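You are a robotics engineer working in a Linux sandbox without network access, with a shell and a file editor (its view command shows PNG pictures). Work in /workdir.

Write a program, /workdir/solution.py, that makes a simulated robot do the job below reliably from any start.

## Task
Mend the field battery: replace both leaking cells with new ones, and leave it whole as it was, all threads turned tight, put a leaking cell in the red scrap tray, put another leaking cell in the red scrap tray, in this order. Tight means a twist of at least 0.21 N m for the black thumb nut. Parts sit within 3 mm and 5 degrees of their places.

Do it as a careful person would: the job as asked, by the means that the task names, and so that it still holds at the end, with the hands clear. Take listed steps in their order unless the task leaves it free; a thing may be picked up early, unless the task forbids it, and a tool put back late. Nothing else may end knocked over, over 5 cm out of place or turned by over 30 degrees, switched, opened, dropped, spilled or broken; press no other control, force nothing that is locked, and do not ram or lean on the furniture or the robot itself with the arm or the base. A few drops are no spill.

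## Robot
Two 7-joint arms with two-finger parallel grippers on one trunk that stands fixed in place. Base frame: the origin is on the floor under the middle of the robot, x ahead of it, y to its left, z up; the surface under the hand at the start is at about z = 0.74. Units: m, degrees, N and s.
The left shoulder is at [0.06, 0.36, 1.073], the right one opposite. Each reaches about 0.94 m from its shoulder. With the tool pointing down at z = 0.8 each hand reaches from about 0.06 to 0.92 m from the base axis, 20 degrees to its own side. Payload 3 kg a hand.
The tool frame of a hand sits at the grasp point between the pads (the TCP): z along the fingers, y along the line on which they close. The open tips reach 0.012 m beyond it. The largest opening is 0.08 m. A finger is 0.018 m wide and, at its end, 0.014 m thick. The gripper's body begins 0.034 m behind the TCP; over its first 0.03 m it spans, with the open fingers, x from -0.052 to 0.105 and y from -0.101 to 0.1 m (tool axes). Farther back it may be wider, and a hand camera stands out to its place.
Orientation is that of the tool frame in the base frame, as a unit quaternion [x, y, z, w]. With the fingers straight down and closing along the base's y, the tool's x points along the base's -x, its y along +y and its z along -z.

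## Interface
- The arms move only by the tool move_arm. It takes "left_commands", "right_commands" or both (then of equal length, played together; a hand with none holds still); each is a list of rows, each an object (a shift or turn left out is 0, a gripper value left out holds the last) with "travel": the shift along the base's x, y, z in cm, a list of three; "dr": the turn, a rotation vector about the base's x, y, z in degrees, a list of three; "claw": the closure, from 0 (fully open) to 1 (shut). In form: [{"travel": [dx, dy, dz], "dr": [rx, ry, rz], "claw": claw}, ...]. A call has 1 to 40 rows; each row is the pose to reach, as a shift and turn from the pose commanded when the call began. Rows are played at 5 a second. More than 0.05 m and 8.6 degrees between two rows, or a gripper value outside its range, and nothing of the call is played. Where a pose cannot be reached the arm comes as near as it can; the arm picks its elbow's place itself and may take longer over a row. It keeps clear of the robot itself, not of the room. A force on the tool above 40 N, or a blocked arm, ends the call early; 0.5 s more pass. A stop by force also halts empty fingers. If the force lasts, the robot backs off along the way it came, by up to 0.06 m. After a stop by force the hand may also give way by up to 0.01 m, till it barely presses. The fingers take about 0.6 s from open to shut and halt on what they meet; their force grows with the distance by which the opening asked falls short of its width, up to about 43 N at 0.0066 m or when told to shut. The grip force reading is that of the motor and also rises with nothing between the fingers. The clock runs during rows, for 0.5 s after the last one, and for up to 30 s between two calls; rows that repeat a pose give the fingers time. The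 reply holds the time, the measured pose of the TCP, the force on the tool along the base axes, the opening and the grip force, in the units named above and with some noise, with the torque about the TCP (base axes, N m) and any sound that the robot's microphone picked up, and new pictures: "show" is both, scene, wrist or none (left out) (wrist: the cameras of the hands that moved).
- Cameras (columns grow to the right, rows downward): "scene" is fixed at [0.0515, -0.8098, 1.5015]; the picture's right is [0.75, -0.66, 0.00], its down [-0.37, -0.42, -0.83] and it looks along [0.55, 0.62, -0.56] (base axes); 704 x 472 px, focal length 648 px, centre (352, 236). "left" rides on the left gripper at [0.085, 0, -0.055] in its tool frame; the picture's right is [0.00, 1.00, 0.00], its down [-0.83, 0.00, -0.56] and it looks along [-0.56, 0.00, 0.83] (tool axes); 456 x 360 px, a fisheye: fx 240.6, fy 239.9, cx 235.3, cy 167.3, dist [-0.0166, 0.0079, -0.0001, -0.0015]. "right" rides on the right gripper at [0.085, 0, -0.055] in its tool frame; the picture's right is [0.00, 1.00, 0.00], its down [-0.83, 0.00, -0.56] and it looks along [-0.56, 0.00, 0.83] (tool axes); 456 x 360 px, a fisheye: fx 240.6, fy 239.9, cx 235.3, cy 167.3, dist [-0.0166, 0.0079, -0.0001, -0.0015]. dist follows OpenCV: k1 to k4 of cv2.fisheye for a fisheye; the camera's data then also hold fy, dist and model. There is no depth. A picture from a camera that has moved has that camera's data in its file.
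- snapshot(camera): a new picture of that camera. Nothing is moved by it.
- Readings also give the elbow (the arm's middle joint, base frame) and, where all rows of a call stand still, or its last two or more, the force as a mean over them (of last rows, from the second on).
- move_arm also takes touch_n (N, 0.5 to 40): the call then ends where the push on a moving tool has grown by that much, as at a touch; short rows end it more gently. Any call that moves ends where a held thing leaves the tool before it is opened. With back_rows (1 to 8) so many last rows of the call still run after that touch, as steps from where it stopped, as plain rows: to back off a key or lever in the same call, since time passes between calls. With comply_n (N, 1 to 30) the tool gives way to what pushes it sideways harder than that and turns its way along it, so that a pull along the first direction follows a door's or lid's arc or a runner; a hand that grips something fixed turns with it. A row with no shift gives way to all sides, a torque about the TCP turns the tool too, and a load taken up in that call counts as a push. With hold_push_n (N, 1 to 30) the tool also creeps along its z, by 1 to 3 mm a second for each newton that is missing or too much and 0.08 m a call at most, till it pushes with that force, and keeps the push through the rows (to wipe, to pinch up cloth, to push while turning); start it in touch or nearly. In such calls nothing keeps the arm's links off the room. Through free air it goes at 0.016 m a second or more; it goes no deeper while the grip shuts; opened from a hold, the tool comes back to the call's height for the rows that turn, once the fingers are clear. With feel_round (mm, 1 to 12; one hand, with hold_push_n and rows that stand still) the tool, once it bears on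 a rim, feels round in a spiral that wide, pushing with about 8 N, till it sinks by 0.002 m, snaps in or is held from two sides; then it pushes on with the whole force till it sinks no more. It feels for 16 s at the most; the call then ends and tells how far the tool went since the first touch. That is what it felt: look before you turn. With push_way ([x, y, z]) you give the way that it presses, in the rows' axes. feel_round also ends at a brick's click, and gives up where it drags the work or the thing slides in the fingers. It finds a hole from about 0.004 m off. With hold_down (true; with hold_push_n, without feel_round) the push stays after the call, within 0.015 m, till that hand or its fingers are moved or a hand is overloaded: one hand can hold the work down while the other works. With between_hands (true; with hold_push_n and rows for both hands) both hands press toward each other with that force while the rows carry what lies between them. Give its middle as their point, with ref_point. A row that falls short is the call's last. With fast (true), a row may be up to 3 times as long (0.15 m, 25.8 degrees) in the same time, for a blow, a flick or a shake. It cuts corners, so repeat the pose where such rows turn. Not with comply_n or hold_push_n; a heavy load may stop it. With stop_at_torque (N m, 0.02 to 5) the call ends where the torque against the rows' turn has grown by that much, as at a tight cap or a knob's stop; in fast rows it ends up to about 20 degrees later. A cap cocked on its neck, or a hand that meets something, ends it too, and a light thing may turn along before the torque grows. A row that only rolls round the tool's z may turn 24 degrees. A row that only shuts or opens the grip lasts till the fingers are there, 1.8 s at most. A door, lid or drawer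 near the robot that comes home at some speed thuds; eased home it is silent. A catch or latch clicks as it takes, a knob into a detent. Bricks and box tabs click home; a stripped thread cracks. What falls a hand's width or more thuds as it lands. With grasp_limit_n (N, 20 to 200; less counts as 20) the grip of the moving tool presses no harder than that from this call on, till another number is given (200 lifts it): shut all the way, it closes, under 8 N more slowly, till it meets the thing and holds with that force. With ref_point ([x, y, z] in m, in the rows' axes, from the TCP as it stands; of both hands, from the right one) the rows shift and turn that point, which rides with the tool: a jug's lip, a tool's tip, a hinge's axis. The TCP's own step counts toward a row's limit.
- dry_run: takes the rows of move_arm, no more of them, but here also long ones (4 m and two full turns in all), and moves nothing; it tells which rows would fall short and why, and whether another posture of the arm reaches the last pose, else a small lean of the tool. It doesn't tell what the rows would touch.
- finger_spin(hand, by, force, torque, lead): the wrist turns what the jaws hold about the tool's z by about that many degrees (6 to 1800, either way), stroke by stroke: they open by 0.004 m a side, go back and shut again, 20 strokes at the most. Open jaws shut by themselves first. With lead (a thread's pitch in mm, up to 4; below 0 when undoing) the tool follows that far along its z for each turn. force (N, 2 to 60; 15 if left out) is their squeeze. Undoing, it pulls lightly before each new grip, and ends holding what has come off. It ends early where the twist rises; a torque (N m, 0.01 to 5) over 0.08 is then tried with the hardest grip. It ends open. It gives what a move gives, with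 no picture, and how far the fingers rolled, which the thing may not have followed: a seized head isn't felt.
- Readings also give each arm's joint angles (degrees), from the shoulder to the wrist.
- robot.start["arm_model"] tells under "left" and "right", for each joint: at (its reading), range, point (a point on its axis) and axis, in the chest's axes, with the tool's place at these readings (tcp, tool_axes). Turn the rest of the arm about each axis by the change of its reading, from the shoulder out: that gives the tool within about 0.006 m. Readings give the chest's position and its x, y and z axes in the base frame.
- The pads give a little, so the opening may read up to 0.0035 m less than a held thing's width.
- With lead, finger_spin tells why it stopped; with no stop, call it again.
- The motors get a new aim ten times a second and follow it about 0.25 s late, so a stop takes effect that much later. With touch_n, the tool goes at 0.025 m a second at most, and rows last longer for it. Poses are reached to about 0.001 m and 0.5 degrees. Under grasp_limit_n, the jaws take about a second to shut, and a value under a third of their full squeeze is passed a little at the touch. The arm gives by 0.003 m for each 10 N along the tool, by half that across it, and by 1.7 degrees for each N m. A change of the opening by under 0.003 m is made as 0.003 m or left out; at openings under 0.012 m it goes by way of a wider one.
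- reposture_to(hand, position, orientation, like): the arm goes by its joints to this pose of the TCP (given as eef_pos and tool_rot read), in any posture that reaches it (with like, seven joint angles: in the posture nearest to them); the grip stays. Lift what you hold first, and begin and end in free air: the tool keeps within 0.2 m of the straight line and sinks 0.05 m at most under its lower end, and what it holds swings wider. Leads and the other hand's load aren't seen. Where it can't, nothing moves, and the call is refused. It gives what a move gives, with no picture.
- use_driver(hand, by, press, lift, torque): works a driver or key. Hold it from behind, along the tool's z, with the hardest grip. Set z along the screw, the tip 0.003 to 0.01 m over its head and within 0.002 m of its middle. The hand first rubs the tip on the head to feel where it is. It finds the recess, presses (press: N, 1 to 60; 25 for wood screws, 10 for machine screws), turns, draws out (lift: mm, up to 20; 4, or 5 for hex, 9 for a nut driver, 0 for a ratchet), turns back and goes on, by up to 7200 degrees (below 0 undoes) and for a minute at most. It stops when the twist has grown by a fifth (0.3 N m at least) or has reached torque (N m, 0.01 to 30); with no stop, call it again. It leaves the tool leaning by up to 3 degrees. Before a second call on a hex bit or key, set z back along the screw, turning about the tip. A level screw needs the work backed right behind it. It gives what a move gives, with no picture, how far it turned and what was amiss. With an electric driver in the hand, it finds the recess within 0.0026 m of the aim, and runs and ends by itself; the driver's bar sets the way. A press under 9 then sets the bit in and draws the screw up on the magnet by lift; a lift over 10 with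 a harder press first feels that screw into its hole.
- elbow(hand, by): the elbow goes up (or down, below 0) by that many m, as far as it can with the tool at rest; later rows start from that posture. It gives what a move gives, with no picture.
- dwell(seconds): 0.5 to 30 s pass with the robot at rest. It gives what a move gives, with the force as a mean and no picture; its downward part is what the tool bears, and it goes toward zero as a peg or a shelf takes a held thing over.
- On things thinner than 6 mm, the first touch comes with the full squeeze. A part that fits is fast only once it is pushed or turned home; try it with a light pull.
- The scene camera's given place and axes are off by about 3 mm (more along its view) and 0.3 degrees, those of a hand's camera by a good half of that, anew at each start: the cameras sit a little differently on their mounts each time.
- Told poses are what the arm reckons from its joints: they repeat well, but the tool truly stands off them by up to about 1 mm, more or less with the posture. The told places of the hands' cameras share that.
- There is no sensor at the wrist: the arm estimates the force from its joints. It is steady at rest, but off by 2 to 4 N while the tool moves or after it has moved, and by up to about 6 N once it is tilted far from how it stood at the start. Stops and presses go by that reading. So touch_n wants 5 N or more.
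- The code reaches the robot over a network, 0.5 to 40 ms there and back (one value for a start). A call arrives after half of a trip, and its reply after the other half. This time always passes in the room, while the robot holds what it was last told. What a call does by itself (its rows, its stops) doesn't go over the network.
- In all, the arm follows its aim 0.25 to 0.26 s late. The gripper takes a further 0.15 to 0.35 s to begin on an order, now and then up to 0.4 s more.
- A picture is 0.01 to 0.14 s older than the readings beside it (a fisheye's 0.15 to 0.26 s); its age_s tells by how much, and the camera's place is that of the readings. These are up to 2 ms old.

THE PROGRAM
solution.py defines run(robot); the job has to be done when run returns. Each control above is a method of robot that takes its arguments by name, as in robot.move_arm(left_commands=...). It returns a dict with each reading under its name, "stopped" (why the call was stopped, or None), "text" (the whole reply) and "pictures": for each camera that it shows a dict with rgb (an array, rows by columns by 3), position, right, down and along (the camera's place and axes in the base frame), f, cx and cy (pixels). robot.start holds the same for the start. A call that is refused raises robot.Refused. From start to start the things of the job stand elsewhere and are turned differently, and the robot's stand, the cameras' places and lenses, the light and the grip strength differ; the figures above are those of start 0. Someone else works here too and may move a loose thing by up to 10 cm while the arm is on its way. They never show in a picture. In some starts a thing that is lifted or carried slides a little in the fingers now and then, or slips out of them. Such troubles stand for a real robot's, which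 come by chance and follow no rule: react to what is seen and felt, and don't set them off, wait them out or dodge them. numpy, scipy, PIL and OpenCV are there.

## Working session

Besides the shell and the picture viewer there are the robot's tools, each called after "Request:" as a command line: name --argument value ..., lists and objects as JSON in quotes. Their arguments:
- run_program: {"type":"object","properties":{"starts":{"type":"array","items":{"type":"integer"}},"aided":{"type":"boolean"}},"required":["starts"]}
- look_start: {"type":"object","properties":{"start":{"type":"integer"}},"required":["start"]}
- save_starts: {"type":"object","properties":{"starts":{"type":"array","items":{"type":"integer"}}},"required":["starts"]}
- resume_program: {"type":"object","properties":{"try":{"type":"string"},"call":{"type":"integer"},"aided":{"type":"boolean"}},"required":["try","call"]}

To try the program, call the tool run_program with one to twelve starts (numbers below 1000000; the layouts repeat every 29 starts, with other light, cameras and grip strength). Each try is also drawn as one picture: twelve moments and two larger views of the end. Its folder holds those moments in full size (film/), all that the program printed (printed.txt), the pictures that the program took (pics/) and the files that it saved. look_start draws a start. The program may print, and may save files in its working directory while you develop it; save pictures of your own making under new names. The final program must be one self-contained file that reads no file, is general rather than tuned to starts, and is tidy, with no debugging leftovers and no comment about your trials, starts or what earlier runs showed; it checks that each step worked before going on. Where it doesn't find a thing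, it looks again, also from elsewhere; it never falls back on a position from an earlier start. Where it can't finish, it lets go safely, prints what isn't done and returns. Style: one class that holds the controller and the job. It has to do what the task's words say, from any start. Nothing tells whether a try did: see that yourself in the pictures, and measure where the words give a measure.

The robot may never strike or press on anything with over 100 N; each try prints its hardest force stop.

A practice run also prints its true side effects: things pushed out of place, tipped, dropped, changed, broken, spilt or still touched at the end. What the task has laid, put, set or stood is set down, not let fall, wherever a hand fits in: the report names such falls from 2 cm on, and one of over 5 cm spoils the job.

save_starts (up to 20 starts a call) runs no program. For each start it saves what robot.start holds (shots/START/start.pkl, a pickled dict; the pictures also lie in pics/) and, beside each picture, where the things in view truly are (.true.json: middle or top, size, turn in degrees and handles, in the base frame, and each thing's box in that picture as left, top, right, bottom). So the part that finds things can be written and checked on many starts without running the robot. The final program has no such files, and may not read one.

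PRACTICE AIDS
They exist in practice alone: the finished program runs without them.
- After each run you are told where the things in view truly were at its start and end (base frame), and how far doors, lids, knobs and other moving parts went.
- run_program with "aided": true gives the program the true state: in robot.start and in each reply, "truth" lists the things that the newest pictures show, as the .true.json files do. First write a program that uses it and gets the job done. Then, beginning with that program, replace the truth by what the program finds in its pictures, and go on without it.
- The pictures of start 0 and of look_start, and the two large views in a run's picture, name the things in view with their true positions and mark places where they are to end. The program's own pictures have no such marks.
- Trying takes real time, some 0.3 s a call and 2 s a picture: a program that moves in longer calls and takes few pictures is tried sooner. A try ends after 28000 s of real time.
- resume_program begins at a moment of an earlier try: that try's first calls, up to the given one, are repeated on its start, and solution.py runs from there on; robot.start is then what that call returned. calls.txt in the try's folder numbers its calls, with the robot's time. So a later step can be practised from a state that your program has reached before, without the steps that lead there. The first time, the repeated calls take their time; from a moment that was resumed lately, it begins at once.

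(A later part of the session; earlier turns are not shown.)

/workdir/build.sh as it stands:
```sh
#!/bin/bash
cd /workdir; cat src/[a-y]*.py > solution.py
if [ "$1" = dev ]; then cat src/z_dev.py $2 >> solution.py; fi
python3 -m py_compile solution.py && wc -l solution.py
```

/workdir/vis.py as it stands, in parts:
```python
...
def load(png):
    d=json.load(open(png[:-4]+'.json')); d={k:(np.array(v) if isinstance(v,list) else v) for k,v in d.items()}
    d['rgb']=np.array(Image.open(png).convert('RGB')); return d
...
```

Request:
run_program --starts '[60,61,62,63,64,65,66,67,68,69,70,71]'

```text
start 60: the program ran to its end; ended at 1100 s after 709 calls; force stops 0; side effects: none; picture: runs/044_start60/film.png
truly, at the start (base frame, m): blue dry cell middle [0.635, 0.115, 0.778], turned -90.0 degrees; blue dry cell middle [0.635, 0.069, 0.778], turned -90.0 degrees; blue dry cell middle [0.701, -0.275, 0.77], turned -118.0 degrees; blue dry cell middle [0.589, -0.272, 0.776], turned -103.0 degrees; blue dry cell middle [0.635, -0.069, 0.778], turned -90.0 degrees; blue dry cell middle [0.635, -0.115, 0.778], turned -90.0 degrees; yellow cell link middle [0.635, 0.092, 0.819], turned -90.0 degrees; yellow cell link middle [0.635, 0.0, 0.819], turned -90.0 degrees; yellow cell link middle [0.635, -0.092, 0.819], turned -90.0 degrees; clamp bar middle [0.635, 0.0, 0.82], turned -90.0 degrees; black thumb nut middle [0.635, 0.16, 0.833], turned -90.0 degrees; black thumb nut middle [0.635, -0.16, 0.833], turned -90.0 degrees; leaking cell middle [0.635, 0.023, 0.778], turned -90.0 degrees; leaking cell middle [0.635, -0.023, 0.778], turned -90.0 degrees; cells scrap top [0.662, 0.292, 0.744], turned -126.0 degrees; spare cell block middle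 [0.582, -0.303, 0.755], turned -103.0 degrees
truly, at the end (base frame, m): blue dry cell middle [0.633, 0.114, 0.778], turned -90.0 degrees; blue dry cell middle [0.633, 0.068, 0.778], turned -90.0 degrees; blue dry cell middle [0.633, 0.022, 0.778], turned -117.0 degrees; blue dry cell middle [0.633, -0.024, 0.778], turned -72.0 degrees; blue dry cell middle [0.633, -0.07, 0.778], turned -90.0 degrees; blue dry cell middle [0.633, -0.116, 0.778], turned -90.0 degrees; yellow cell link middle [0.633, 0.09, 0.819], turned -90.0 degrees; yellow cell link middle [0.633, -0.001, 0.819], turned -90.0 degrees; yellow cell link middle [0.633, -0.093, 0.819], turned -90.0 degrees; clamp bar middle [0.632, -0.001, 0.82], turned -90.0 degrees; black thumb nut middle [0.633, 0.159, 0.833], turned 24.0 degrees; black thumb nut middle [0.634, -0.161, 0.833], turned 131.0 degrees; leaking cell middle [0.68, 0.317, 0.774], turned -105.0 degrees; leaking cell middle [0.645, 0.274, 0.774], turned -61.0 degrees; cells scrap top [0.662, 0.292, 0.744], turned -126.0 degrees; spare cell block middle [0.582, -0.303, 0.755], turned -103.0 degrees
Trouble: the bar does not go into its place.
A nut is tight at 0.37 N m.
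A nut is tight at 0.52 N m.
The battery is mended, both cells are in the tray.

start 61: the program ran to its end; ended at 1058 s after 686 calls; force stops 0; side effects: none; picture: runs/044_start61/film.png
truly, at the start (base frame, m): blue dry cell middle [0.635, 0.115, 0.778], turned -90.0 degrees; blue dry cell middle [0.635, 0.069, 0.778], turned -90.0 degrees; blue dry cell middle [0.733, -0.036, 0.77], turned -55.0 degrees; blue dry cell middle [0.48, -0.173, 0.776], turned -59.0 degrees; blue dry cell middle [0.635, -0.069, 0.778], turned -90.0 degrees; blue dry cell middle [0.635, -0.115, 0.778], turned -90.0 degrees; yellow cell link middle [0.635, 0.092, 0.819], turned -90.0 degrees; yellow cell link middle [0.635, 0.0, 0.819], turned -90.0 degrees; yellow cell link middle [0.635, -0.092, 0.819], turned -90.0 degrees; clamp bar middle [0.635, 0.0, 0.82], turned -90.0 degrees; black thumb nut middle [0.635, 0.16, 0.833], turned -90.0 degrees; black thumb nut middle [0.635, -0.16, 0.833], turned -90.0 degrees; leaking cell middle [0.635, 0.023, 0.778], turned -90.0 degrees; leaking cell middle [0.635, -0.023, 0.778], turned -90.0 degrees; cells scrap top [0.508, 0.181, 0.744], turned -116.0 degrees; red scrap tray middle [0.508, 0.181, 0.76], turned -116.0 degrees
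truly, at the end (base frame, m): blue dry cell middle [0.634, 0.115, 0.778], turned -90.0 degrees; blue dry cell middle [0.634, 0.069, 0.778], turned -90.0 degrees; blue dry cell middle [0.634, 0.023, 0.778], turned -130.0 degrees; blue dry cell middle [0.634, -0.023, 0.778], turned -29.0 degrees; blue dry cell middle [0.633, -0.069, 0.778], turned -90.0 degrees; blue dry cell middle [0.633, -0.115, 0.778], turned -90.0 degrees; yellow cell link middle [0.633, 0.092, 0.819], turned -90.0 degrees; yellow cell link middle [0.633, 0.0, 0.819], turned -91.0 degrees; yellow cell link middle [0.632, -0.092, 0.819], turned -91.0 degrees; clamp bar middle [0.633, 0.001, 0.82], turned -90.0 degrees; black thumb nut middle [0.635, 0.16, 0.833], turned 4.0 degrees; black thumb nut middle [0.633, -0.16, 0.833], turned 138.0 degrees; leaking cell middle [0.518, 0.207, 0.774], turned -106.0 degrees; leaking cell middle [0.495, 0.156, 0.774], turned 108.0 degrees; cells scrap top [0.508, 0.181, 0.744], turned -116.0 degrees; spare cell block middle [0.496, -0.2, 0.755], turned -59.0 degrees
A nut is tight at 0.39 N m.
A nut is tight at 0.45 N m.
Trouble: the leaking cell is not where it was.
The battery is mended, both cells are in the tray.

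start 62: the program ran to its end; ended at 928 s after 611 calls; force stops 0; side effects: none; picture: runs/044_start62/film.png
truly, at the start (base frame, m): blue dry cell middle [0.585, 0.165, 0.778], turned -90.0 degrees; blue dry cell middle [0.585, 0.119, 0.778], turned -90.0 degrees; blue dry cell middle [0.627, -0.263, 0.77], turned 161.0 degrees; blue dry cell middle [0.486, -0.156, 0.776], turned -106.0 degrees; blue dry cell middle [0.585, -0.019, 0.778], turned -90.0 degrees; blue dry cell middle [0.585, -0.065, 0.778], turned -90.0 degrees; yellow cell link middle [0.585, 0.142, 0.819], turned -90.0 degrees; yellow cell link middle [0.585, 0.05, 0.819], turned -90.0 degrees; yellow cell link middle [0.585, -0.042, 0.819], turned -90.0 degrees; clamp bar middle [0.585, 0.05, 0.82], turned -90.0 degrees; black thumb nut middle [0.585, 0.21, 0.833], turned -90.0 degrees; black thumb nut middle [0.585, -0.11, 0.833], turned -90.0 degrees; leaking cell middle [0.585, 0.073, 0.778], turned -90.0 degrees; leaking cell middle [0.585, 0.027, 0.778], turned -90.0 degrees; cells scrap top [0.552, 0.383, 0.744], turned -87.0 degrees; red scrap tray middle [0.552, 0.383, 0.76], turned -87.0 degrees
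truly, at the end (base frame, m): blue dry cell middle [0.585, 0.165, 0.778], turned -90.0 degrees; blue dry cell middle [0.585, 0.119, 0.778], turned -90.0 degrees; blue dry cell middle [0.585, 0.073, 0.778], turned 116.0 degrees; blue dry cell middle [0.584, 0.027, 0.778], turned -91.0 degrees; blue dry cell middle [0.584, -0.019, 0.778], turned -90.0 degrees; blue dry cell middle [0.583, -0.065, 0.778], turned -90.0 degrees; yellow cell link middle [0.585, 0.142, 0.819], turned -91.0 degrees; yellow cell link middle [0.585, 0.05, 0.819], turned -91.0 degrees; yellow cell link middle [0.584, -0.042, 0.819], turned -90.0 degrees; clamp bar middle [0.585, 0.05, 0.82], turned -90.0 degrees; black thumb nut middle [0.585, 0.21, 0.833], turned 118.0 degrees; black thumb nut middle [0.583, -0.11, 0.833], turned 62.0 degrees; leaking cell middle [0.55, 0.409, 0.774], turned -89.0 degrees; leaking cell middle [0.554, 0.358, 0.774], turned -75.0 degrees; cells scrap top [0.552, 0.383, 0.744], turned -87.0 degrees; red scrap tray middle [0.552, 0.383, 0.76], turned -87.0 degrees
A nut is tight at 0.38 N m.
A nut is tight at 0.32 N m.
The battery is mended, both cells are in the tray.

start 63: the program ran to its end; ended at 936 s after 623 calls; force stops 0; side effects: none; picture: runs/044_start63/film.png
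truly, at the start (base frame, m): blue dry cell middle [0.685, 0.065, 0.778], turned -90.0 degrees; blue dry cell middle [0.685, 0.019, 0.778], turned -90.0 degrees; blue dry cell middle [0.681, -0.495, 0.77], turned 7.0 degrees; blue dry cell middle [0.779, -0.195, 0.776], turned -101.0 degrees; blue dry cell middle [0.685, -0.119, 0.778], turned -90.0 degrees; blue dry cell middle [0.685, -0.165, 0.778], turned -90.0 degrees; yellow cell link middle [0.685, 0.042, 0.819], turned -90.0 degrees; yellow cell link middle [0.685, -0.05, 0.819], turned -90.0 degrees; yellow cell link middle [0.685, -0.142, 0.819], turned -90.0 degrees; clamp bar middle [0.685, -0.05, 0.82], turned -90.0 degrees; black thumb nut middle [0.685, 0.11, 0.833], turned -90.0 degrees; black thumb nut middle [0.685, -0.21, 0.833], turned -90.0 degrees; leaking cell middle [0.685, -0.027, 0.778], turned -90.0 degrees; leaking cell middle [0.685, -0.073, 0.778], turned -90.0 degrees; cells scrap top [0.558, 0.237, 0.744], turned -82.0 degrees; spare cell block middle [0.774, -0.227, 0.755], turned -101.0 degrees
truly, at the end (base frame, m): blue dry cell middle [0.683, 0.064, 0.778], turned -90.0 degrees; blue dry cell middle [0.683, 0.018, 0.778], turned -90.0 degrees; blue dry cell middle [0.683, -0.028, 0.778], turned -23.0 degrees; blue dry cell middle [0.684, -0.074, 0.778], turned -147.0 degrees; blue dry cell middle [0.683, -0.12, 0.778], turned -90.0 degrees; blue dry cell middle [0.683, -0.166, 0.778], turned -90.0 degrees; yellow cell link middle [0.683, 0.041, 0.819], turned -90.0 degrees; yellow cell link middle [0.684, -0.051, 0.819], turned -90.0 degrees; yellow cell link middle [0.682, -0.143, 0.819], turned -90.0 degrees; clamp bar middle [0.683, -0.051, 0.82], turned -90.0 degrees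; black thumb nut middle [0.684, 0.109, 0.833], turned 22.0 degrees; black thumb nut middle [0.683, -0.211, 0.833], turned 107.0 degrees; leaking cell middle [0.555, 0.268, 0.774], turned -105.0 degrees; leaking cell middle [0.559, 0.211, 0.774], turned -89.0 degrees; cells scrap top [0.558, 0.237, 0.744], turned -82.0 degrees; red scrap tray middle [0.558, 0.237, 0.76], turned -82.0 degrees
A nut is tight at 0.42 N m.
A nut is tight at 0.32 N m.
The battery is mended, both cells are in the tray.

start 64: the program ran to its end; ended at 917 s after 609 calls; force stops 0; side effects: none; picture: runs/044_start64/film.png
truly, at the start (base frame, m): blue dry cell middle [0.585, 0.165, 0.778], turned -90.0 degrees; blue dry cell middle [0.585, 0.119, 0.778], turned -90.0 degrees; blue dry cell middle [0.618, -0.32, 0.77], turned -89.0 degrees; blue dry cell middle [0.538, -0.207, 0.776], turned -114.0 degrees; blue dry cell middle [0.585, -0.019, 0.778], turned -90.0 degrees; blue dry cell middle [0.585, -0.065, 0.778], turned -90.0 degrees; yellow cell link middle [0.585, 0.142, 0.819], turned -90.0 degrees; yellow cell link middle [0.585, 0.05, 0.819], turned -90.0 degrees; yellow cell link middle [0.585, -0.042, 0.819], turned -90.0 degrees; clamp bar middle [0.585, 0.05, 0.82], turned -90.0 degrees; black thumb nut middle [0.585, 0.21, 0.833], turned -90.0 degrees; black thumb nut middle [0.585, -0.11, 0.833], turned -90.0 degrees; leaking cell middle [0.585, 0.073, 0.778], turned -90.0 degrees; leaking cell middle [0.585, 0.027, 0.778], turned -90.0 degrees; cells scrap top [0.547, 0.334, 0.744], turned 17.0 degrees; red scrap tray middle [0.547, 0.334, 0.76], turned 17.0 degrees
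truly, at the end (base frame, m): blue dry cell middle [0.585, 0.165, 0.778], turned -90.0 degrees; blue dry cell middle [0.585, 0.119, 0.778], turned -90.0 degrees; blue dry cell middle [0.586, 0.073, 0.778], turned -134.0 degrees; blue dry cell middle [0.586, 0.028, 0.778], turned -84.0 degrees; blue dry cell middle [0.585, -0.019, 0.778], turned -90.0 degrees; blue dry cell middle [0.585, -0.065, 0.778], turned -90.0 degrees; yellow cell link middle [0.586, 0.142, 0.819], turned -91.0 degrees; yellow cell link middle [0.586, 0.051, 0.819], turned -90.0 degrees; yellow cell link middle [0.585, -0.042, 0.819], turned -90.0 degrees; clamp bar middle [0.586, 0.051, 0.82], turned -90.0 degrees; black thumb nut middle [0.585, 0.21, 0.833], turned 100.0 degrees; black thumb nut middle [0.585, -0.11, 0.833], turned 60.0 degrees; leaking cell middle [0.573, 0.342, 0.774], turned -133.0 degrees; leaking cell middle [0.52, 0.328, 0.774], turned -75.0 degrees; cells scrap top [0.547, 0.334, 0.744], turned 17.0 degrees; red scrap tray middle [0.547, 0.334, 0.76], turned 17.0 degrees
A nut is tight at 0.49 N m.
A nut is tight at 0.43 N m.
The battery is mended, both cells are in the tray.

start 65: the program ran to its end; ended at 947 s after 613 calls; force stops 0; side effects: none; picture: runs/044_start65/film.png
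truly, at the start (base frame, m): blue dry cell middle [0.635, 0.065, 0.778], turned -90.0 degrees; blue dry cell middle [0.635, 0.019, 0.778], turned -90.0 degrees; blue dry cell middle [0.467, -0.303, 0.77], turned -91.0 degrees; blue dry cell middle [0.744, -0.337, 0.776], turned -68.0 degrees; blue dry cell middle [0.635, -0.119, 0.778], turned -90.0 degrees; blue dry cell middle [0.635, -0.165, 0.778], turned -90.0 degrees; yellow cell link middle [0.635, 0.042, 0.819], turned -90.0 degrees; yellow cell link middle [0.635, -0.05, 0.819], turned -90.0 degrees; yellow cell link middle [0.635, -0.142, 0.819], turned -90.0 degrees; clamp bar middle [0.635, -0.05, 0.82], turned -90.0 degrees; black thumb nut middle [0.635, 0.11, 0.833], turned -90.0 degrees; black thumb nut middle [0.635, -0.21, 0.833], turned -90.0 degrees; leaking cell middle [0.635, -0.027, 0.778], turned -90.0 degrees; leaking cell middle [0.635, -0.073, 0.778], turned -90.0 degrees; cells scrap top [0.668, 0.286, 0.744], turned -84.0 degrees; spare cell block middle [0.756, -0.367, 0.755], turned -68.0 degrees
truly, at the end (base frame, m): blue dry cell middle [0.634, 0.065, 0.778], turned -90.0 degrees; blue dry cell middle [0.634, 0.019, 0.778], turned -90.0 degrees; blue dry cell middle [0.634, -0.027, 0.778], turned -91.0 degrees; blue dry cell middle [0.634, -0.073, 0.778], turned -38.0 degrees; blue dry cell middle [0.634, -0.119, 0.778], turned -90.0 degrees; blue dry cell middle [0.634, -0.165, 0.778], turned -90.0 degrees; yellow cell link middle [0.633, 0.042, 0.819], turned -90.0 degrees; yellow cell link middle [0.634, -0.05, 0.819], turned -89.0 degrees; yellow cell link middle [0.633, -0.142, 0.819], turned -90.0 degrees; clamp bar middle [0.633, -0.05, 0.82], turned -90.0 degrees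; black thumb nut middle [0.634, 0.11, 0.833], turned 23.0 degrees; black thumb nut middle [0.634, -0.21, 0.833], turned 131.0 degrees; leaking cell middle [0.665, 0.316, 0.774], turned -83.0 degrees; leaking cell middle [0.67, 0.262, 0.774], turned -120.0 degrees; cells scrap top [0.668, 0.286, 0.744], turned -84.0 degrees; red scrap tray middle [0.668, 0.286, 0.76], turned -84.0 degrees
A nut is tight at 0.51 N m.
A nut is tight at 0.38 N m.
The battery is mended, both cells are in the tray.

start 66: the program ran to its end; ended at 1024 s after 679 calls; force stops 0; side effects: none; picture: runs/044_start66/film.png
truly, at the start (base frame, m): blue dry cell middle [0.685, 0.115, 0.778], turned -90.0 degrees; blue dry cell middle [0.685, 0.069, 0.778], turned -90.0 degrees; blue dry cell middle [0.789, -0.228, 0.77], turned -92.0 degrees; blue dry cell middle [0.631, -0.26, 0.776], turned -119.0 degrees; blue dry cell middle [0.685, -0.069, 0.778], turned -90.0 degrees; blue dry cell middle [0.685, -0.115, 0.778], turned -90.0 degrees; yellow cell link middle [0.685, 0.092, 0.819], turned -90.0 degrees; yellow cell link middle [0.685, 0.0, 0.819], turned -90.0 degrees; yellow cell link middle [0.685, -0.092, 0.819], turned -90.0 degrees; clamp bar middle [0.685, 0.0, 0.82], turned -90.0 degrees; black thumb nut middle [0.685, 0.16, 0.833], turned -90.0 degrees; black thumb nut middle [0.685, -0.16, 0.833], turned -90.0 degrees; leaking cell middle [0.685, 0.023, 0.778], turned -90.0 degrees; leaking cell middle [0.685, -0.023, 0.778], turned -90.0 degrees; cells scrap top [0.597, 0.308, 0.744], turned -65.0 degrees; red scrap tray middle [0.597, 0.308, 0.76], turned -65.0 degrees
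truly, at the end (base frame, m): blue dry cell middle [0.685, 0.115, 0.778], turned -90.0 degrees; blue dry cell middle [0.685, 0.069, 0.778], turned -90.0 degrees; blue dry cell middle [0.684, 0.022, 0.778], turned -91.0 degrees; blue dry cell middle [0.684, -0.024, 0.778], turned -89.0 degrees; blue dry cell middle [0.684, -0.069, 0.778], turned -90.0 degrees; blue dry cell middle [0.683, -0.115, 0.778], turned -90.0 degrees; yellow cell link middle [0.684, 0.092, 0.819], turned -90.0 degrees; yellow cell link middle [0.684, -0.001, 0.819], turned -90.0 degrees; yellow cell link middle [0.683, -0.092, 0.819], turned -90.0 degrees; clamp bar middle [0.684, -0.001, 0.82], turned -90.0 degrees; black thumb nut middle [0.685, 0.16, 0.833], turned -156.0 degrees; black thumb nut middle [0.684, -0.16, 0.833], turned 121.0 degrees; leaking cell middle [0.584, 0.334, 0.774], turned -89.0 degrees; leaking cell middle [0.608, 0.284, 0.774], turned -105.0 degrees; cells scrap top [0.597, 0.308, 0.744], turned -65.0 degrees; red scrap tray middle [0.597, 0.308, 0.76], turned -65.0 degrees
A nut is tight at 0.52 N m.
A nut is tight at 0.30 N m.
The battery is mended, both cells are in the tray.

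start 67: the program ran to its end; ended at 1008 s after 670 calls; force stops 0; side effects: none; picture: runs/044_start67/film.png
truly, at the start (base frame, m): blue dry cell middle [0.585, 0.115, 0.778], turned -90.0 degrees; blue dry cell middle [0.585, 0.069, 0.778], turned -90.0 degrees; blue dry cell middle [0.716, -0.344, 0.77], turned 138.0 degrees; blue dry cell middle [0.688, -0.192, 0.776], turned -107.0 degrees; blue dry cell middle [0.585, -0.069, 0.778], turned -90.0 degrees; blue dry cell middle [0.585, -0.115, 0.778], turned -90.0 degrees; yellow cell link middle [0.585, 0.092, 0.819], turned -90.0 degrees; yellow cell link middle [0.585, 0.0, 0.819], turned -90.0 degrees; yellow cell link middle [0.585, -0.092, 0.819], turned -90.0 degrees; clamp bar middle [0.585, 0.0, 0.82], turned -90.0 degrees; black thumb nut middle [0.585, 0.16, 0.833], turned -90.0 degrees; black thumb nut middle [0.585, -0.16, 0.833], turned -90.0 degrees; leaking cell middle [0.585, 0.023, 0.778], turned -90.0 degrees; leaking cell middle [0.585, -0.023, 0.778], turned -90.0 degrees; cells scrap top [0.71, 0.235, 0.744], turned -102.0 degrees; spare cell block middle [0.679, -0.223, 0.755], turned -107.0 degrees
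truly, at the end (base frame, m): blue dry cell middle [0.584, 0.115, 0.778], turned -90.0 degrees; blue dry cell middle [0.584, 0.069, 0.778], turned -90.0 degrees; blue dry cell middle [0.584, 0.023, 0.778], turned 138.0 degrees; blue dry cell middle [0.584, -0.023, 0.778], turned -62.0 degrees; blue dry cell middle [0.583, -0.069, 0.778], turned -90.0 degrees; blue dry cell middle [0.583, -0.115, 0.778], turned -90.0 degrees; yellow cell link middle [0.585, 0.092, 0.819], turned -90.0 degrees; yellow cell link middle [0.584, 0.0, 0.819], turned -90.0 degrees; yellow cell link middle [0.584, -0.092, 0.819], turned -90.0 degrees; clamp bar middle [0.584, 0.0, 0.82], turned -90.0 degrees; black thumb nut middle [0.584, 0.16, 0.833], turned 132.0 degrees; black thumb nut middle [0.583, -0.16, 0.833], turned 47.0 degrees; leaking cell middle [0.715, 0.263, 0.774], turned -90.0 degrees; leaking cell middle [0.706, 0.21, 0.774], turned -89.0 degrees; cells scrap top [0.71, 0.235, 0.744], turned -102.0 degrees
Trouble: the new cell is not in its place.
A nut is tight at 0.37 N m.
A nut is tight at 0.52 N m.
The battery is mended, both cells are in the tray.

start 68: the program ran to its end; ended at 1027 s after 664 calls; force stops 0; side effects: none; picture: runs/044_start68/film.png
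truly, at the start (base frame, m): blue dry cell middle [0.585, 0.115, 0.778], turned -90.0 degrees; blue dry cell middle [0.585, 0.069, 0.778], turned -90.0 degrees; blue dry cell middle [0.642, -0.245, 0.77], turned 51.0 degrees; blue dry cell middle [0.502, -0.235, 0.776], turned -87.0 degrees; blue dry cell middle [0.585, -0.069, 0.778], turned -90.0 degrees; blue dry cell middle [0.585, -0.115, 0.778], turned -90.0 degrees; yellow cell link middle [0.585, 0.092, 0.819], turned -90.0 degrees; yellow cell link middle [0.585, 0.0, 0.819], turned -90.0 degrees; yellow cell link middle [0.585, -0.092, 0.819], turned -90.0 degrees; clamp bar middle [0.585, 0.0, 0.82], turned -90.0 degrees; black thumb nut middle [0.585, 0.16, 0.833], turned -90.0 degrees; black thumb nut middle [0.585, -0.16, 0.833], turned -90.0 degrees; leaking cell middle [0.585, 0.023, 0.778], turned -90.0 degrees; leaking cell middle [0.585, -0.023, 0.778], turned -90.0 degrees; cells scrap top [0.715, 0.246, 0.744], turned -113.0 degrees; spare cell block middle [0.503, -0.267, 0.755], turned -87.0 degrees
truly, at the end (base frame, m): blue dry cell middle [0.583, 0.116, 0.778], turned -90.0 degrees; blue dry cell middle [0.583, 0.07, 0.778], turned -90.0 degrees; blue dry cell middle [0.584, 0.024, 0.778], turned 52.0 degrees; blue dry cell middle [0.583, -0.023, 0.778], turned -85.0 degrees; blue dry cell middle [0.583, -0.068, 0.778], turned -90.0 degrees; blue dry cell middle [0.583, -0.114, 0.778], turned -90.0 degrees; yellow cell link middle [0.583, 0.093, 0.819], turned -90.0 degrees; yellow cell link middle [0.583, 0.0, 0.819], turned -90.0 degrees; yellow cell link middle [0.583, -0.091, 0.819], turned -90.0 degrees; clamp bar middle [0.583, 0.0, 0.82], turned -90.0 degrees; black thumb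 nut middle [0.584, 0.161, 0.833], turned -159.0 degrees; black thumb nut middle [0.583, -0.159, 0.833], turned 143.0 degrees; leaking cell middle [0.728, 0.273, 0.774], turned -89.0 degrees; leaking cell middle [0.706, 0.221, 0.774], turned -89.0 degrees; cells scrap top [0.715, 0.246, 0.744], turned -113.0 degrees; spare cell block middle [0.503, -0.267, 0.755], turned -87.0 degrees
Trouble: the new cell slipped out of the fingers.
A nut is tight at 0.43 N m.
A nut is tight at 0.44 N m.
The battery is mended, both cells are in the tray.

start 69: the program ran to its end; ended at 936 s after 620 calls; force stops 0; side effects: none; picture: runs/044_start69/film.png
truly, at the start (base frame, m): blue dry cell middle [0.685, 0.065, 0.778], turned -90.0 degrees; blue dry cell middle [0.685, 0.019, 0.778], turned -90.0 degrees; blue dry cell middle [0.775, -0.19, 0.77], turned 28.0 degrees; blue dry cell middle [0.613, -0.311, 0.776], turned -117.0 degrees; blue dry cell middle [0.685, -0.119, 0.778], turned -90.0 degrees; blue dry cell middle [0.685, -0.165, 0.778], turned -90.0 degrees; yellow cell link middle [0.685, 0.042, 0.819], turned -90.0 degrees; yellow cell link middle [0.685, -0.05, 0.819], turned -90.0 degrees; yellow cell link middle [0.685, -0.142, 0.819], turned -90.0 degrees; clamp bar middle [0.685, -0.05, 0.82], turned -90.0 degrees; black thumb nut middle [0.685, 0.11, 0.833], turned -90.0 degrees; black thumb nut middle [0.685, -0.21, 0.833], turned -90.0 degrees; leaking cell middle [0.685, -0.027, 0.778], turned -90.0 degrees; leaking cell middle [0.685, -0.073, 0.778], turned -90.0 degrees; cells scrap top [0.563, 0.15, 0.744], turned -74.0 degrees; red scrap tray middle [0.563, 0.15, 0.76], turned -74.0 degrees
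truly, at the end (base frame, m): blue dry cell middle [0.686, 0.066, 0.778], turned -91.0 degrees; blue dry cell middle [0.685, 0.02, 0.778], turned -91.0 degrees; blue dry cell middle [0.685, -0.027, 0.778], turned -33.0 degrees; blue dry cell middle [0.684, -0.073, 0.778], turned -103.0 degrees; blue dry cell middle [0.682, -0.118, 0.778], turned -91.0 degrees; blue dry cell middle [0.682, -0.164, 0.778], turned -91.0 degrees; yellow cell link middle [0.685, 0.042, 0.819], turned -91.0 degrees; yellow cell link middle [0.684, -0.05, 0.819], turned -92.0 degrees; yellow cell link middle [0.681, -0.141, 0.819], turned -91.0 degrees; clamp bar middle [0.684, -0.049, 0.82], turned -91.0 degrees; black thumb nut middle [0.687, 0.111, 0.833], turned 35.0 degrees; black thumb nut middle [0.681, -0.209, 0.833], turned 144.0 degrees; leaking cell middle [0.554, 0.178, 0.774], turned -106.0 degrees; leaking cell middle [0.572, 0.124, 0.774], turned 179.0 degrees; cells scrap top [0.563, 0.15, 0.744], turned -74.0 degrees; spare cell block middle [0.599, -0.34, 0.755], turned -117.0 degrees
A nut is tight at 0.45 N m.
A nut is tight at 0.44 N m.
The battery is mended, both cells are in the tray.

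start 70: the program ran to its end; ended at 922 s after 615 calls; force stops 0; side effects: none; picture: runs/044_start70/film.png
truly, at the start (base frame, m): blue dry cell middle [0.635, 0.115, 0.778], turned -90.0 degrees; blue dry cell middle [0.635, 0.069, 0.778], turned -90.0 degrees; blue dry cell middle [0.507, -0.171, 0.77], turned -25.0 degrees; blue dry cell middle [0.765, -0.155, 0.776], turned -101.0 degrees; blue dry cell middle [0.635, -0.069, 0.778], turned -90.0 degrees; blue dry cell middle [0.635, -0.115, 0.778], turned -90.0 degrees; yellow cell link middle [0.635, 0.092, 0.819], turned -90.0 degrees; yellow cell link middle [0.635, 0.0, 0.819], turned -90.0 degrees; yellow cell link middle [0.635, -0.092, 0.819], turned -90.0 degrees; clamp bar middle [0.635, 0.0, 0.82], turned -90.0 degrees; black thumb nut middle [0.635, 0.16, 0.833], turned -90.0 degrees; black thumb nut middle [0.635, -0.16, 0.833], turned -90.0 degrees; leaking cell middle [0.635, 0.023, 0.778], turned -90.0 degrees; leaking cell middle [0.635, -0.023, 0.778], turned -90.0 degrees; cells scrap top [0.695, 0.313, 0.744], turned -90.0 degrees; cell holder middle [0.635, 0.0, 0.789], turned -90.0 degrees
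truly, at the end (base frame, m): blue dry cell middle [0.634, 0.114, 0.778], turned -90.0 degrees; blue dry cell middle [0.634, 0.068, 0.778], turned -90.0 degrees; blue dry cell middle [0.634, 0.023, 0.778], turned 6.0 degrees; blue dry cell middle [0.634, -0.023, 0.778], turned -72.0 degrees; blue dry cell middle [0.634, -0.07, 0.778], turned -90.0 degrees; blue dry cell middle [0.634, -0.116, 0.778], turned -90.0 degrees; yellow cell link middle [0.634, 0.091, 0.819], turned -90.0 degrees; yellow cell link middle [0.634, 0.0, 0.819], turned -90.0 degrees; yellow cell link middle [0.634, -0.093, 0.819], turned -90.0 degrees; clamp bar middle [0.635, 0.0, 0.82], turned -90.0 degrees; black thumb nut middle [0.634, 0.159, 0.833], turned 116.0 degrees; black thumb nut middle [0.634, -0.161, 0.833], turned 90.0 degrees; leaking cell middle [0.695, 0.343, 0.774], turned -94.0 degrees; leaking cell middle [0.697, 0.288, 0.774], turned -90.0 degrees; cells scrap top [0.695, 0.313, 0.744], turned -90.0 degrees; red scrap tray middle [0.695, 0.313, 0.76], turned -90.0 degrees
A nut is tight at 0.40 N m.
A nut is tight at 0.43 N m.
The battery is mended, both cells are in the tray.

start 71: the program ran to its end; ended at 940 s after 612 calls; force stops 0; side effects: none; picture: runs/044_start71/film.png
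truly, at the start (base frame, m): blue dry cell middle [0.635, 0.065, 0.778], turned -90.0 degrees; blue dry cell middle [0.635, 0.019, 0.778], turned -90.0 degrees; blue dry cell middle [0.696, -0.325, 0.77], turned 10.0 degrees; blue dry cell middle [0.543, -0.251, 0.776], turned -102.0 degrees; blue dry cell middle [0.635, -0.119, 0.778], turned -90.0 degrees; blue dry cell middle [0.635, -0.165, 0.778], turned -90.0 degrees; yellow cell link middle [0.635, 0.042, 0.819], turned -90.0 degrees; yellow cell link middle [0.635, -0.05, 0.819], turned -90.0 degrees; yellow cell link middle [0.635, -0.142, 0.819], turned -90.0 degrees; clamp bar middle [0.635, -0.05, 0.82], turned -90.0 degrees; black thumb nut middle [0.635, 0.11, 0.833], turned -90.0 degrees; black thumb nut middle [0.635, -0.21, 0.833], turned -90.0 degrees; leaking cell middle [0.635, -0.027, 0.778], turned -90.0 degrees; leaking cell middle [0.635, -0.073, 0.778], turned -90.0 degrees; cells scrap top [0.621, 0.265, 0.744], turned -111.0 degrees; spare cell block middle [0.537, -0.282, 0.755], turned -102.0 degrees
truly, at the end (base frame, m): blue dry cell middle [0.634, 0.064, 0.778], turned -90.0 degrees; blue dry cell middle [0.634, 0.018, 0.778], turned -90.0 degrees; blue dry cell middle [0.634, -0.028, 0.778], turned -20.0 degrees; blue dry cell middle [0.634, -0.074, 0.778], turned -87.0 degrees; blue dry cell middle [0.633, -0.12, 0.778], turned -90.0 degrees; blue dry cell middle [0.633, -0.166, 0.778], turned -90.0 degrees; yellow cell link middle [0.633, 0.041, 0.819], turned -90.0 degrees; yellow cell link middle [0.633, -0.051, 0.819], turned -90.0 degrees; yellow cell link middle [0.633, -0.143, 0.819], turned -90.0 degrees; clamp bar middle [0.633, -0.05, 0.82], turned -90.0 degrees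; black thumb nut middle [0.634, 0.109, 0.833], turned 37.0 degrees; black thumb nut middle [0.633, -0.211, 0.833], turned 143.0 degrees; leaking cell middle [0.632, 0.292, 0.774], turned -89.0 degrees; leaking cell middle [0.613, 0.242, 0.774], turned -61.0 degrees; cells scrap top [0.621, 0.265, 0.744], turned -111.0 degrees; spare cell block middle [0.537, -0.282, 0.755], turned -102.0 degrees
A nut is tight at 0.35 N m.
A nut is tight at 0.45 N m.
The battery is mended, both cells are in the tray.
```

```bash
cd /workdir && cp solution.py solution_044.py && rm -rf src_044 && cp -r src src_044 && cat pol.py && python3 pol.py 044
```

```text
# python3 pol.py RUNPREFIX : the picture taken just after the second new cell was let go, for each start
import glob,cv2,json,sys,numpy as np
ims=[]
for d in sorted(glob.glob(f'/workdir/runs/{sys.argv[1]}_start*')):
    F=sorted([f for f in glob.glob(d+'/pics/*.png') if not f.split('/')[-1].startswith('000')],key=lambda f:int(f.split('/')[-1].split('_')[0]))
    def frac(f,kind):
        h=cv2.cvtColor(cv2.imread(f)[180:262,205:265],cv2.COLOR_BGR2HSV).astype(int)
        return np.mean((h[...,0]>(17 if kind=='y' else 4))&(h[...,0]<(35 if kind=='y' else 16))&(h[...,1]>130)&(h[...,2]>70))
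    Y=[k for k,f in enumerate(F) if frac(f,'y')>.85]
    # the last run of pictures with a link in the fingers, then back to the last one with an orange band
    k=[k for k in Y if k-1 in Y][-1]
    z=lambda f: json.load(open(f[:-4]+'.json'))['position']
    def blue(f):
        h=cv2.cvtColor(cv2.imread(f)[60:230,200:270],cv2.COLOR_BGR2HSV).astype(int)
        return np.mean((h[...,0]>95)&(h[...,0]<125)&(h[...,1]>170))
    while k>0 and not (z(F[k])[2]<.895 and z(F[k])[2]>.875 and blue(F[k])>.03 and frac(F[k],'y')<.2): k-=1
    im=cv2.imread(F[k])[20:330,120:350]; cv2.putText(im,d.split('_')[-1]+' '+F[k].split('/')[-1][:-4],(3,14),0,.45,(0,255,255),1); ims.append(im)
while len(ims)%6: ims.append(ims[0]*0)
cv2.imwrite('/workdir/v/a.png',np.vstack([np.hstack(ims[i:i+6]) for i in range(0,len(ims),6)]))Traceback (most recent call last):
  File "/workdir/pol.py", line 11, in <module>
    k=[k for k in Y if k-1 in Y][-1]
      ~~~~~~~~~~~~~~~~~~~~~~~~~~^^^^
IndexError: list index out of range
```

```bash
cd /workdir && cat > pol2.py <<'E'
# python3 pol2.py RUNPREFIX : of each start, the last picture from low over the battery's middle in which no link covers the two middle cells
import glob,cv2,json,sys,numpy as np
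ims=[]
for d in sorted(glob.glob(f'/workdir/runs/{sys.argv[1]}_start*')):
    F=sorted([f for f in glob.glob(d+'/pics/*.png') if not f.split('/')[-1].startswith('000')],key=lambda f:int(f.split('/')[-1].split('_')[0]))
    P=np.array([json.load(open(f[:-4]+'.json'))['position'] for f in F])
    def hsv(f,box): return cv2.cvtColor(cv2.imread(f)[box],cv2.COLOR_BGR2HSV).astype(int)
    def blue(f):
        h=hsv(f,np.s_[60:260,200:270]); return np.mean((h[...,0]>95)&(h[...,0]<125)&(h[...,1]>170))
    K=[k for k in range(len(F)) if .878<P[k,2]<.892 and blue(F[k])>.03]
    print(d[-2:],len(F),[(k,round(P[k,2],3)) for k in K][-6:])
E
python3 pol2.py 044
```

```text
60 123 [(44, np.float64(0.88)), (47, np.float64(0.885)), (53, np.float64(0.885)), (54, np.float64(0.886)), (59, np.float64(0.889))]
61 115 [(44, np.float64(0.882)), (47, np.float64(0.884)), (53, np.float64(0.885)), (54, np.float64(0.885)), (103, np.float64(0.883))]
62 100 [(44, np.float64(0.88)), (47, np.float64(0.884)), (53, np.float64(0.884)), (54, np.float64(0.884))]
63 99 [(47, np.float64(0.887)), (48, np.float64(0.886)), (49, np.float64(0.886)), (54, np.float64(0.885)), (55, np.float64(0.885)), (60, np.float64(0.889))]
64 99 [(44, np.float64(0.881)), (47, np.float64(0.886)), (48, np.float64(0.886)), (53, np.float64(0.885)), (54, np.float64(0.885))]
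65 99 [(44, np.float64(0.88)), (47, np.float64(0.885)), (48, np.float64(0.884)), (53, np.float64(0.884)), (54, np.float64(0.885))]
66 100 [(44, np.float64(0.881)), (47, np.float64(0.885)), (53, np.float64(0.883)), (54, np.float64(0.884))]
67 115 [(59, np.float64(0.888)), (62, np.float64(0.89)), (63, np.float64(0.889)), (68, np.float64(0.884)), (69, np.float64(0.885)), (74, np.float64(0.888))]
68 113 [(44, np.float64(0.88)), (55, np.float64(0.881)), (58, np.float64(0.884)), (64, np.float64(0.885)), (65, np.float64(0.884))]
69 101 [(44, np.float64(0.88)), (47, np.float64(0.885)), (48, np.float64(0.886)), (53, np.float64(0.886)), (54, np.float64(0.886)), (59, np.float64(0.889))]
70 100 [(44, np.float64(0.88)), (47, np.float64(0.885)), (53, np.float64(0.883)), (54, np.float64(0.885)), (55, np.float64(0.885)), (60, np.float64(0.887))]
71 99 [(44, np.float64(0.88)), (47, np.float64(0.885)), (48, np.float64(0.884)), (53, np.float64(0.886)), (54, np.float64(0.887)), (59, np.float64(0.889))]
```

```bash
cd /workdir && cat > pol3.py <<'E'
import glob,cv2,json,sys,numpy as np
# python3 pol3.py RUN start:index ...
ims=[]
for a in sys.argv[2:]:
    s,k=a.split(':'); d=f'/workdir/runs/{sys.argv[1]}_start{s}'
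    F=sorted([f for f in glob.glob(d+'/pics/*.png') if not f.split('/')[-1].startswith('000')],key=lambda f:int(f.split('/')[-1].split('_')[0]))
    im=cv2.imread(F[int(k)])[20:330,120:350]; cv2.putText(im,a,(3,14),0,.45,(0,255,255),1); ims.append(im)
while len(ims)%6: ims.append(ims[0]*0)
cv2.imwrite('/workdir/v/a.png',np.vstack([np.hstack(ims[i:i+6]) for i in range(0,len(ims),6)]))
E
python3 pol3.py 044 60:55 61:55 62:55 63:56 64:55 65:55 66:55 67:70 68:66 69:55 70:56 71:55
```

```text
(no output)
```

View /workdir/v/a.png

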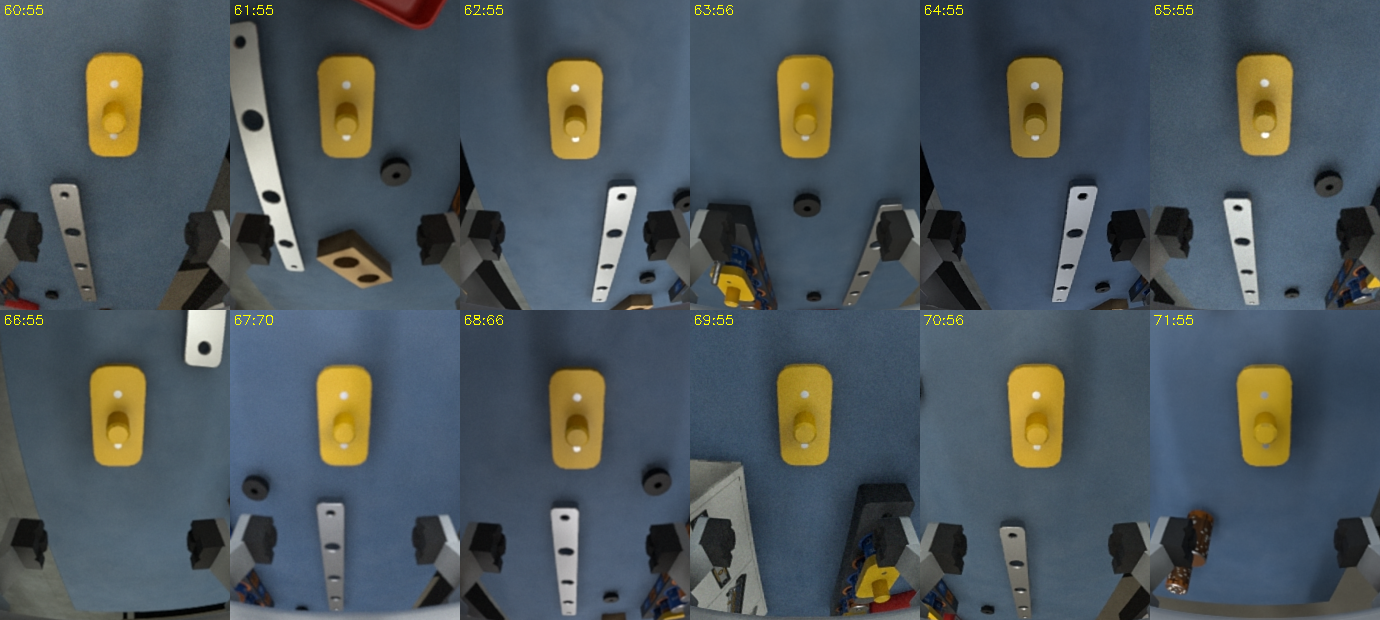

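```bash
cd /workdir && python3 pol3.py 044 60:54 61:54 62:54 63:55 64:54 65:54 66:54 67:69 68:65 69:54 70:55 71:54
```

```text
(no output)
```

View /workdir/v/a.png

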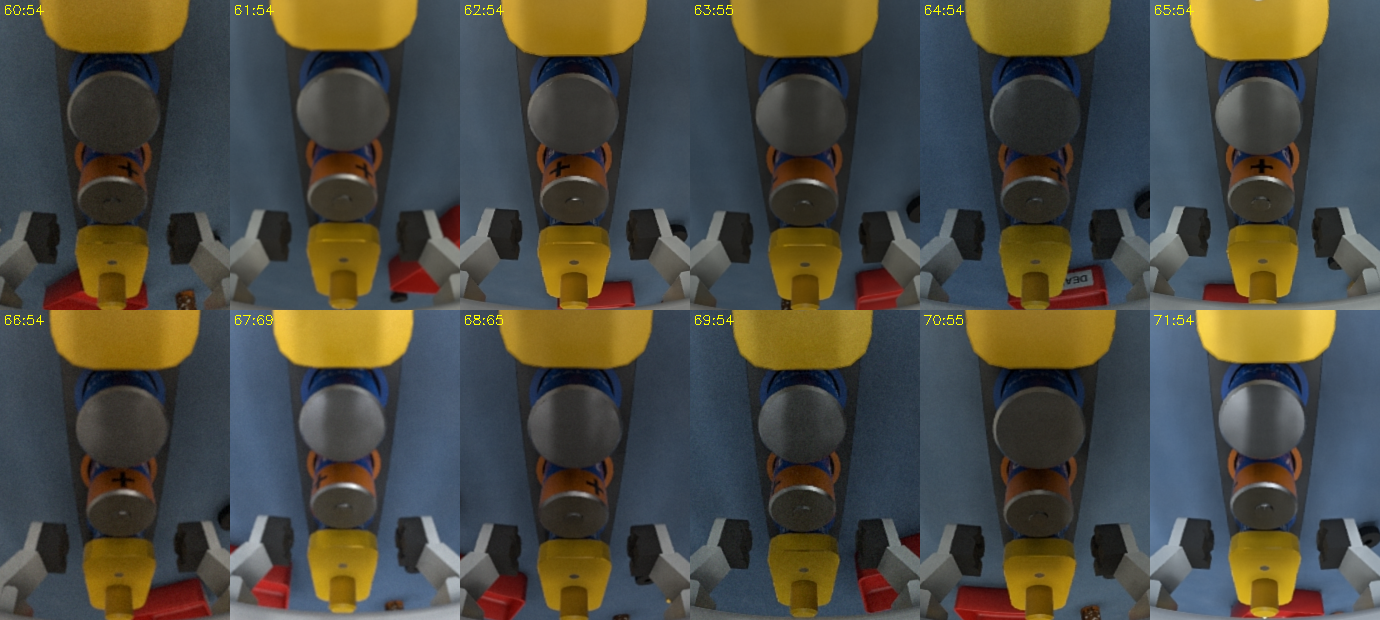

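```bash
cd /workdir && ./build.sh dev
```

```text
1682 solution.py
```

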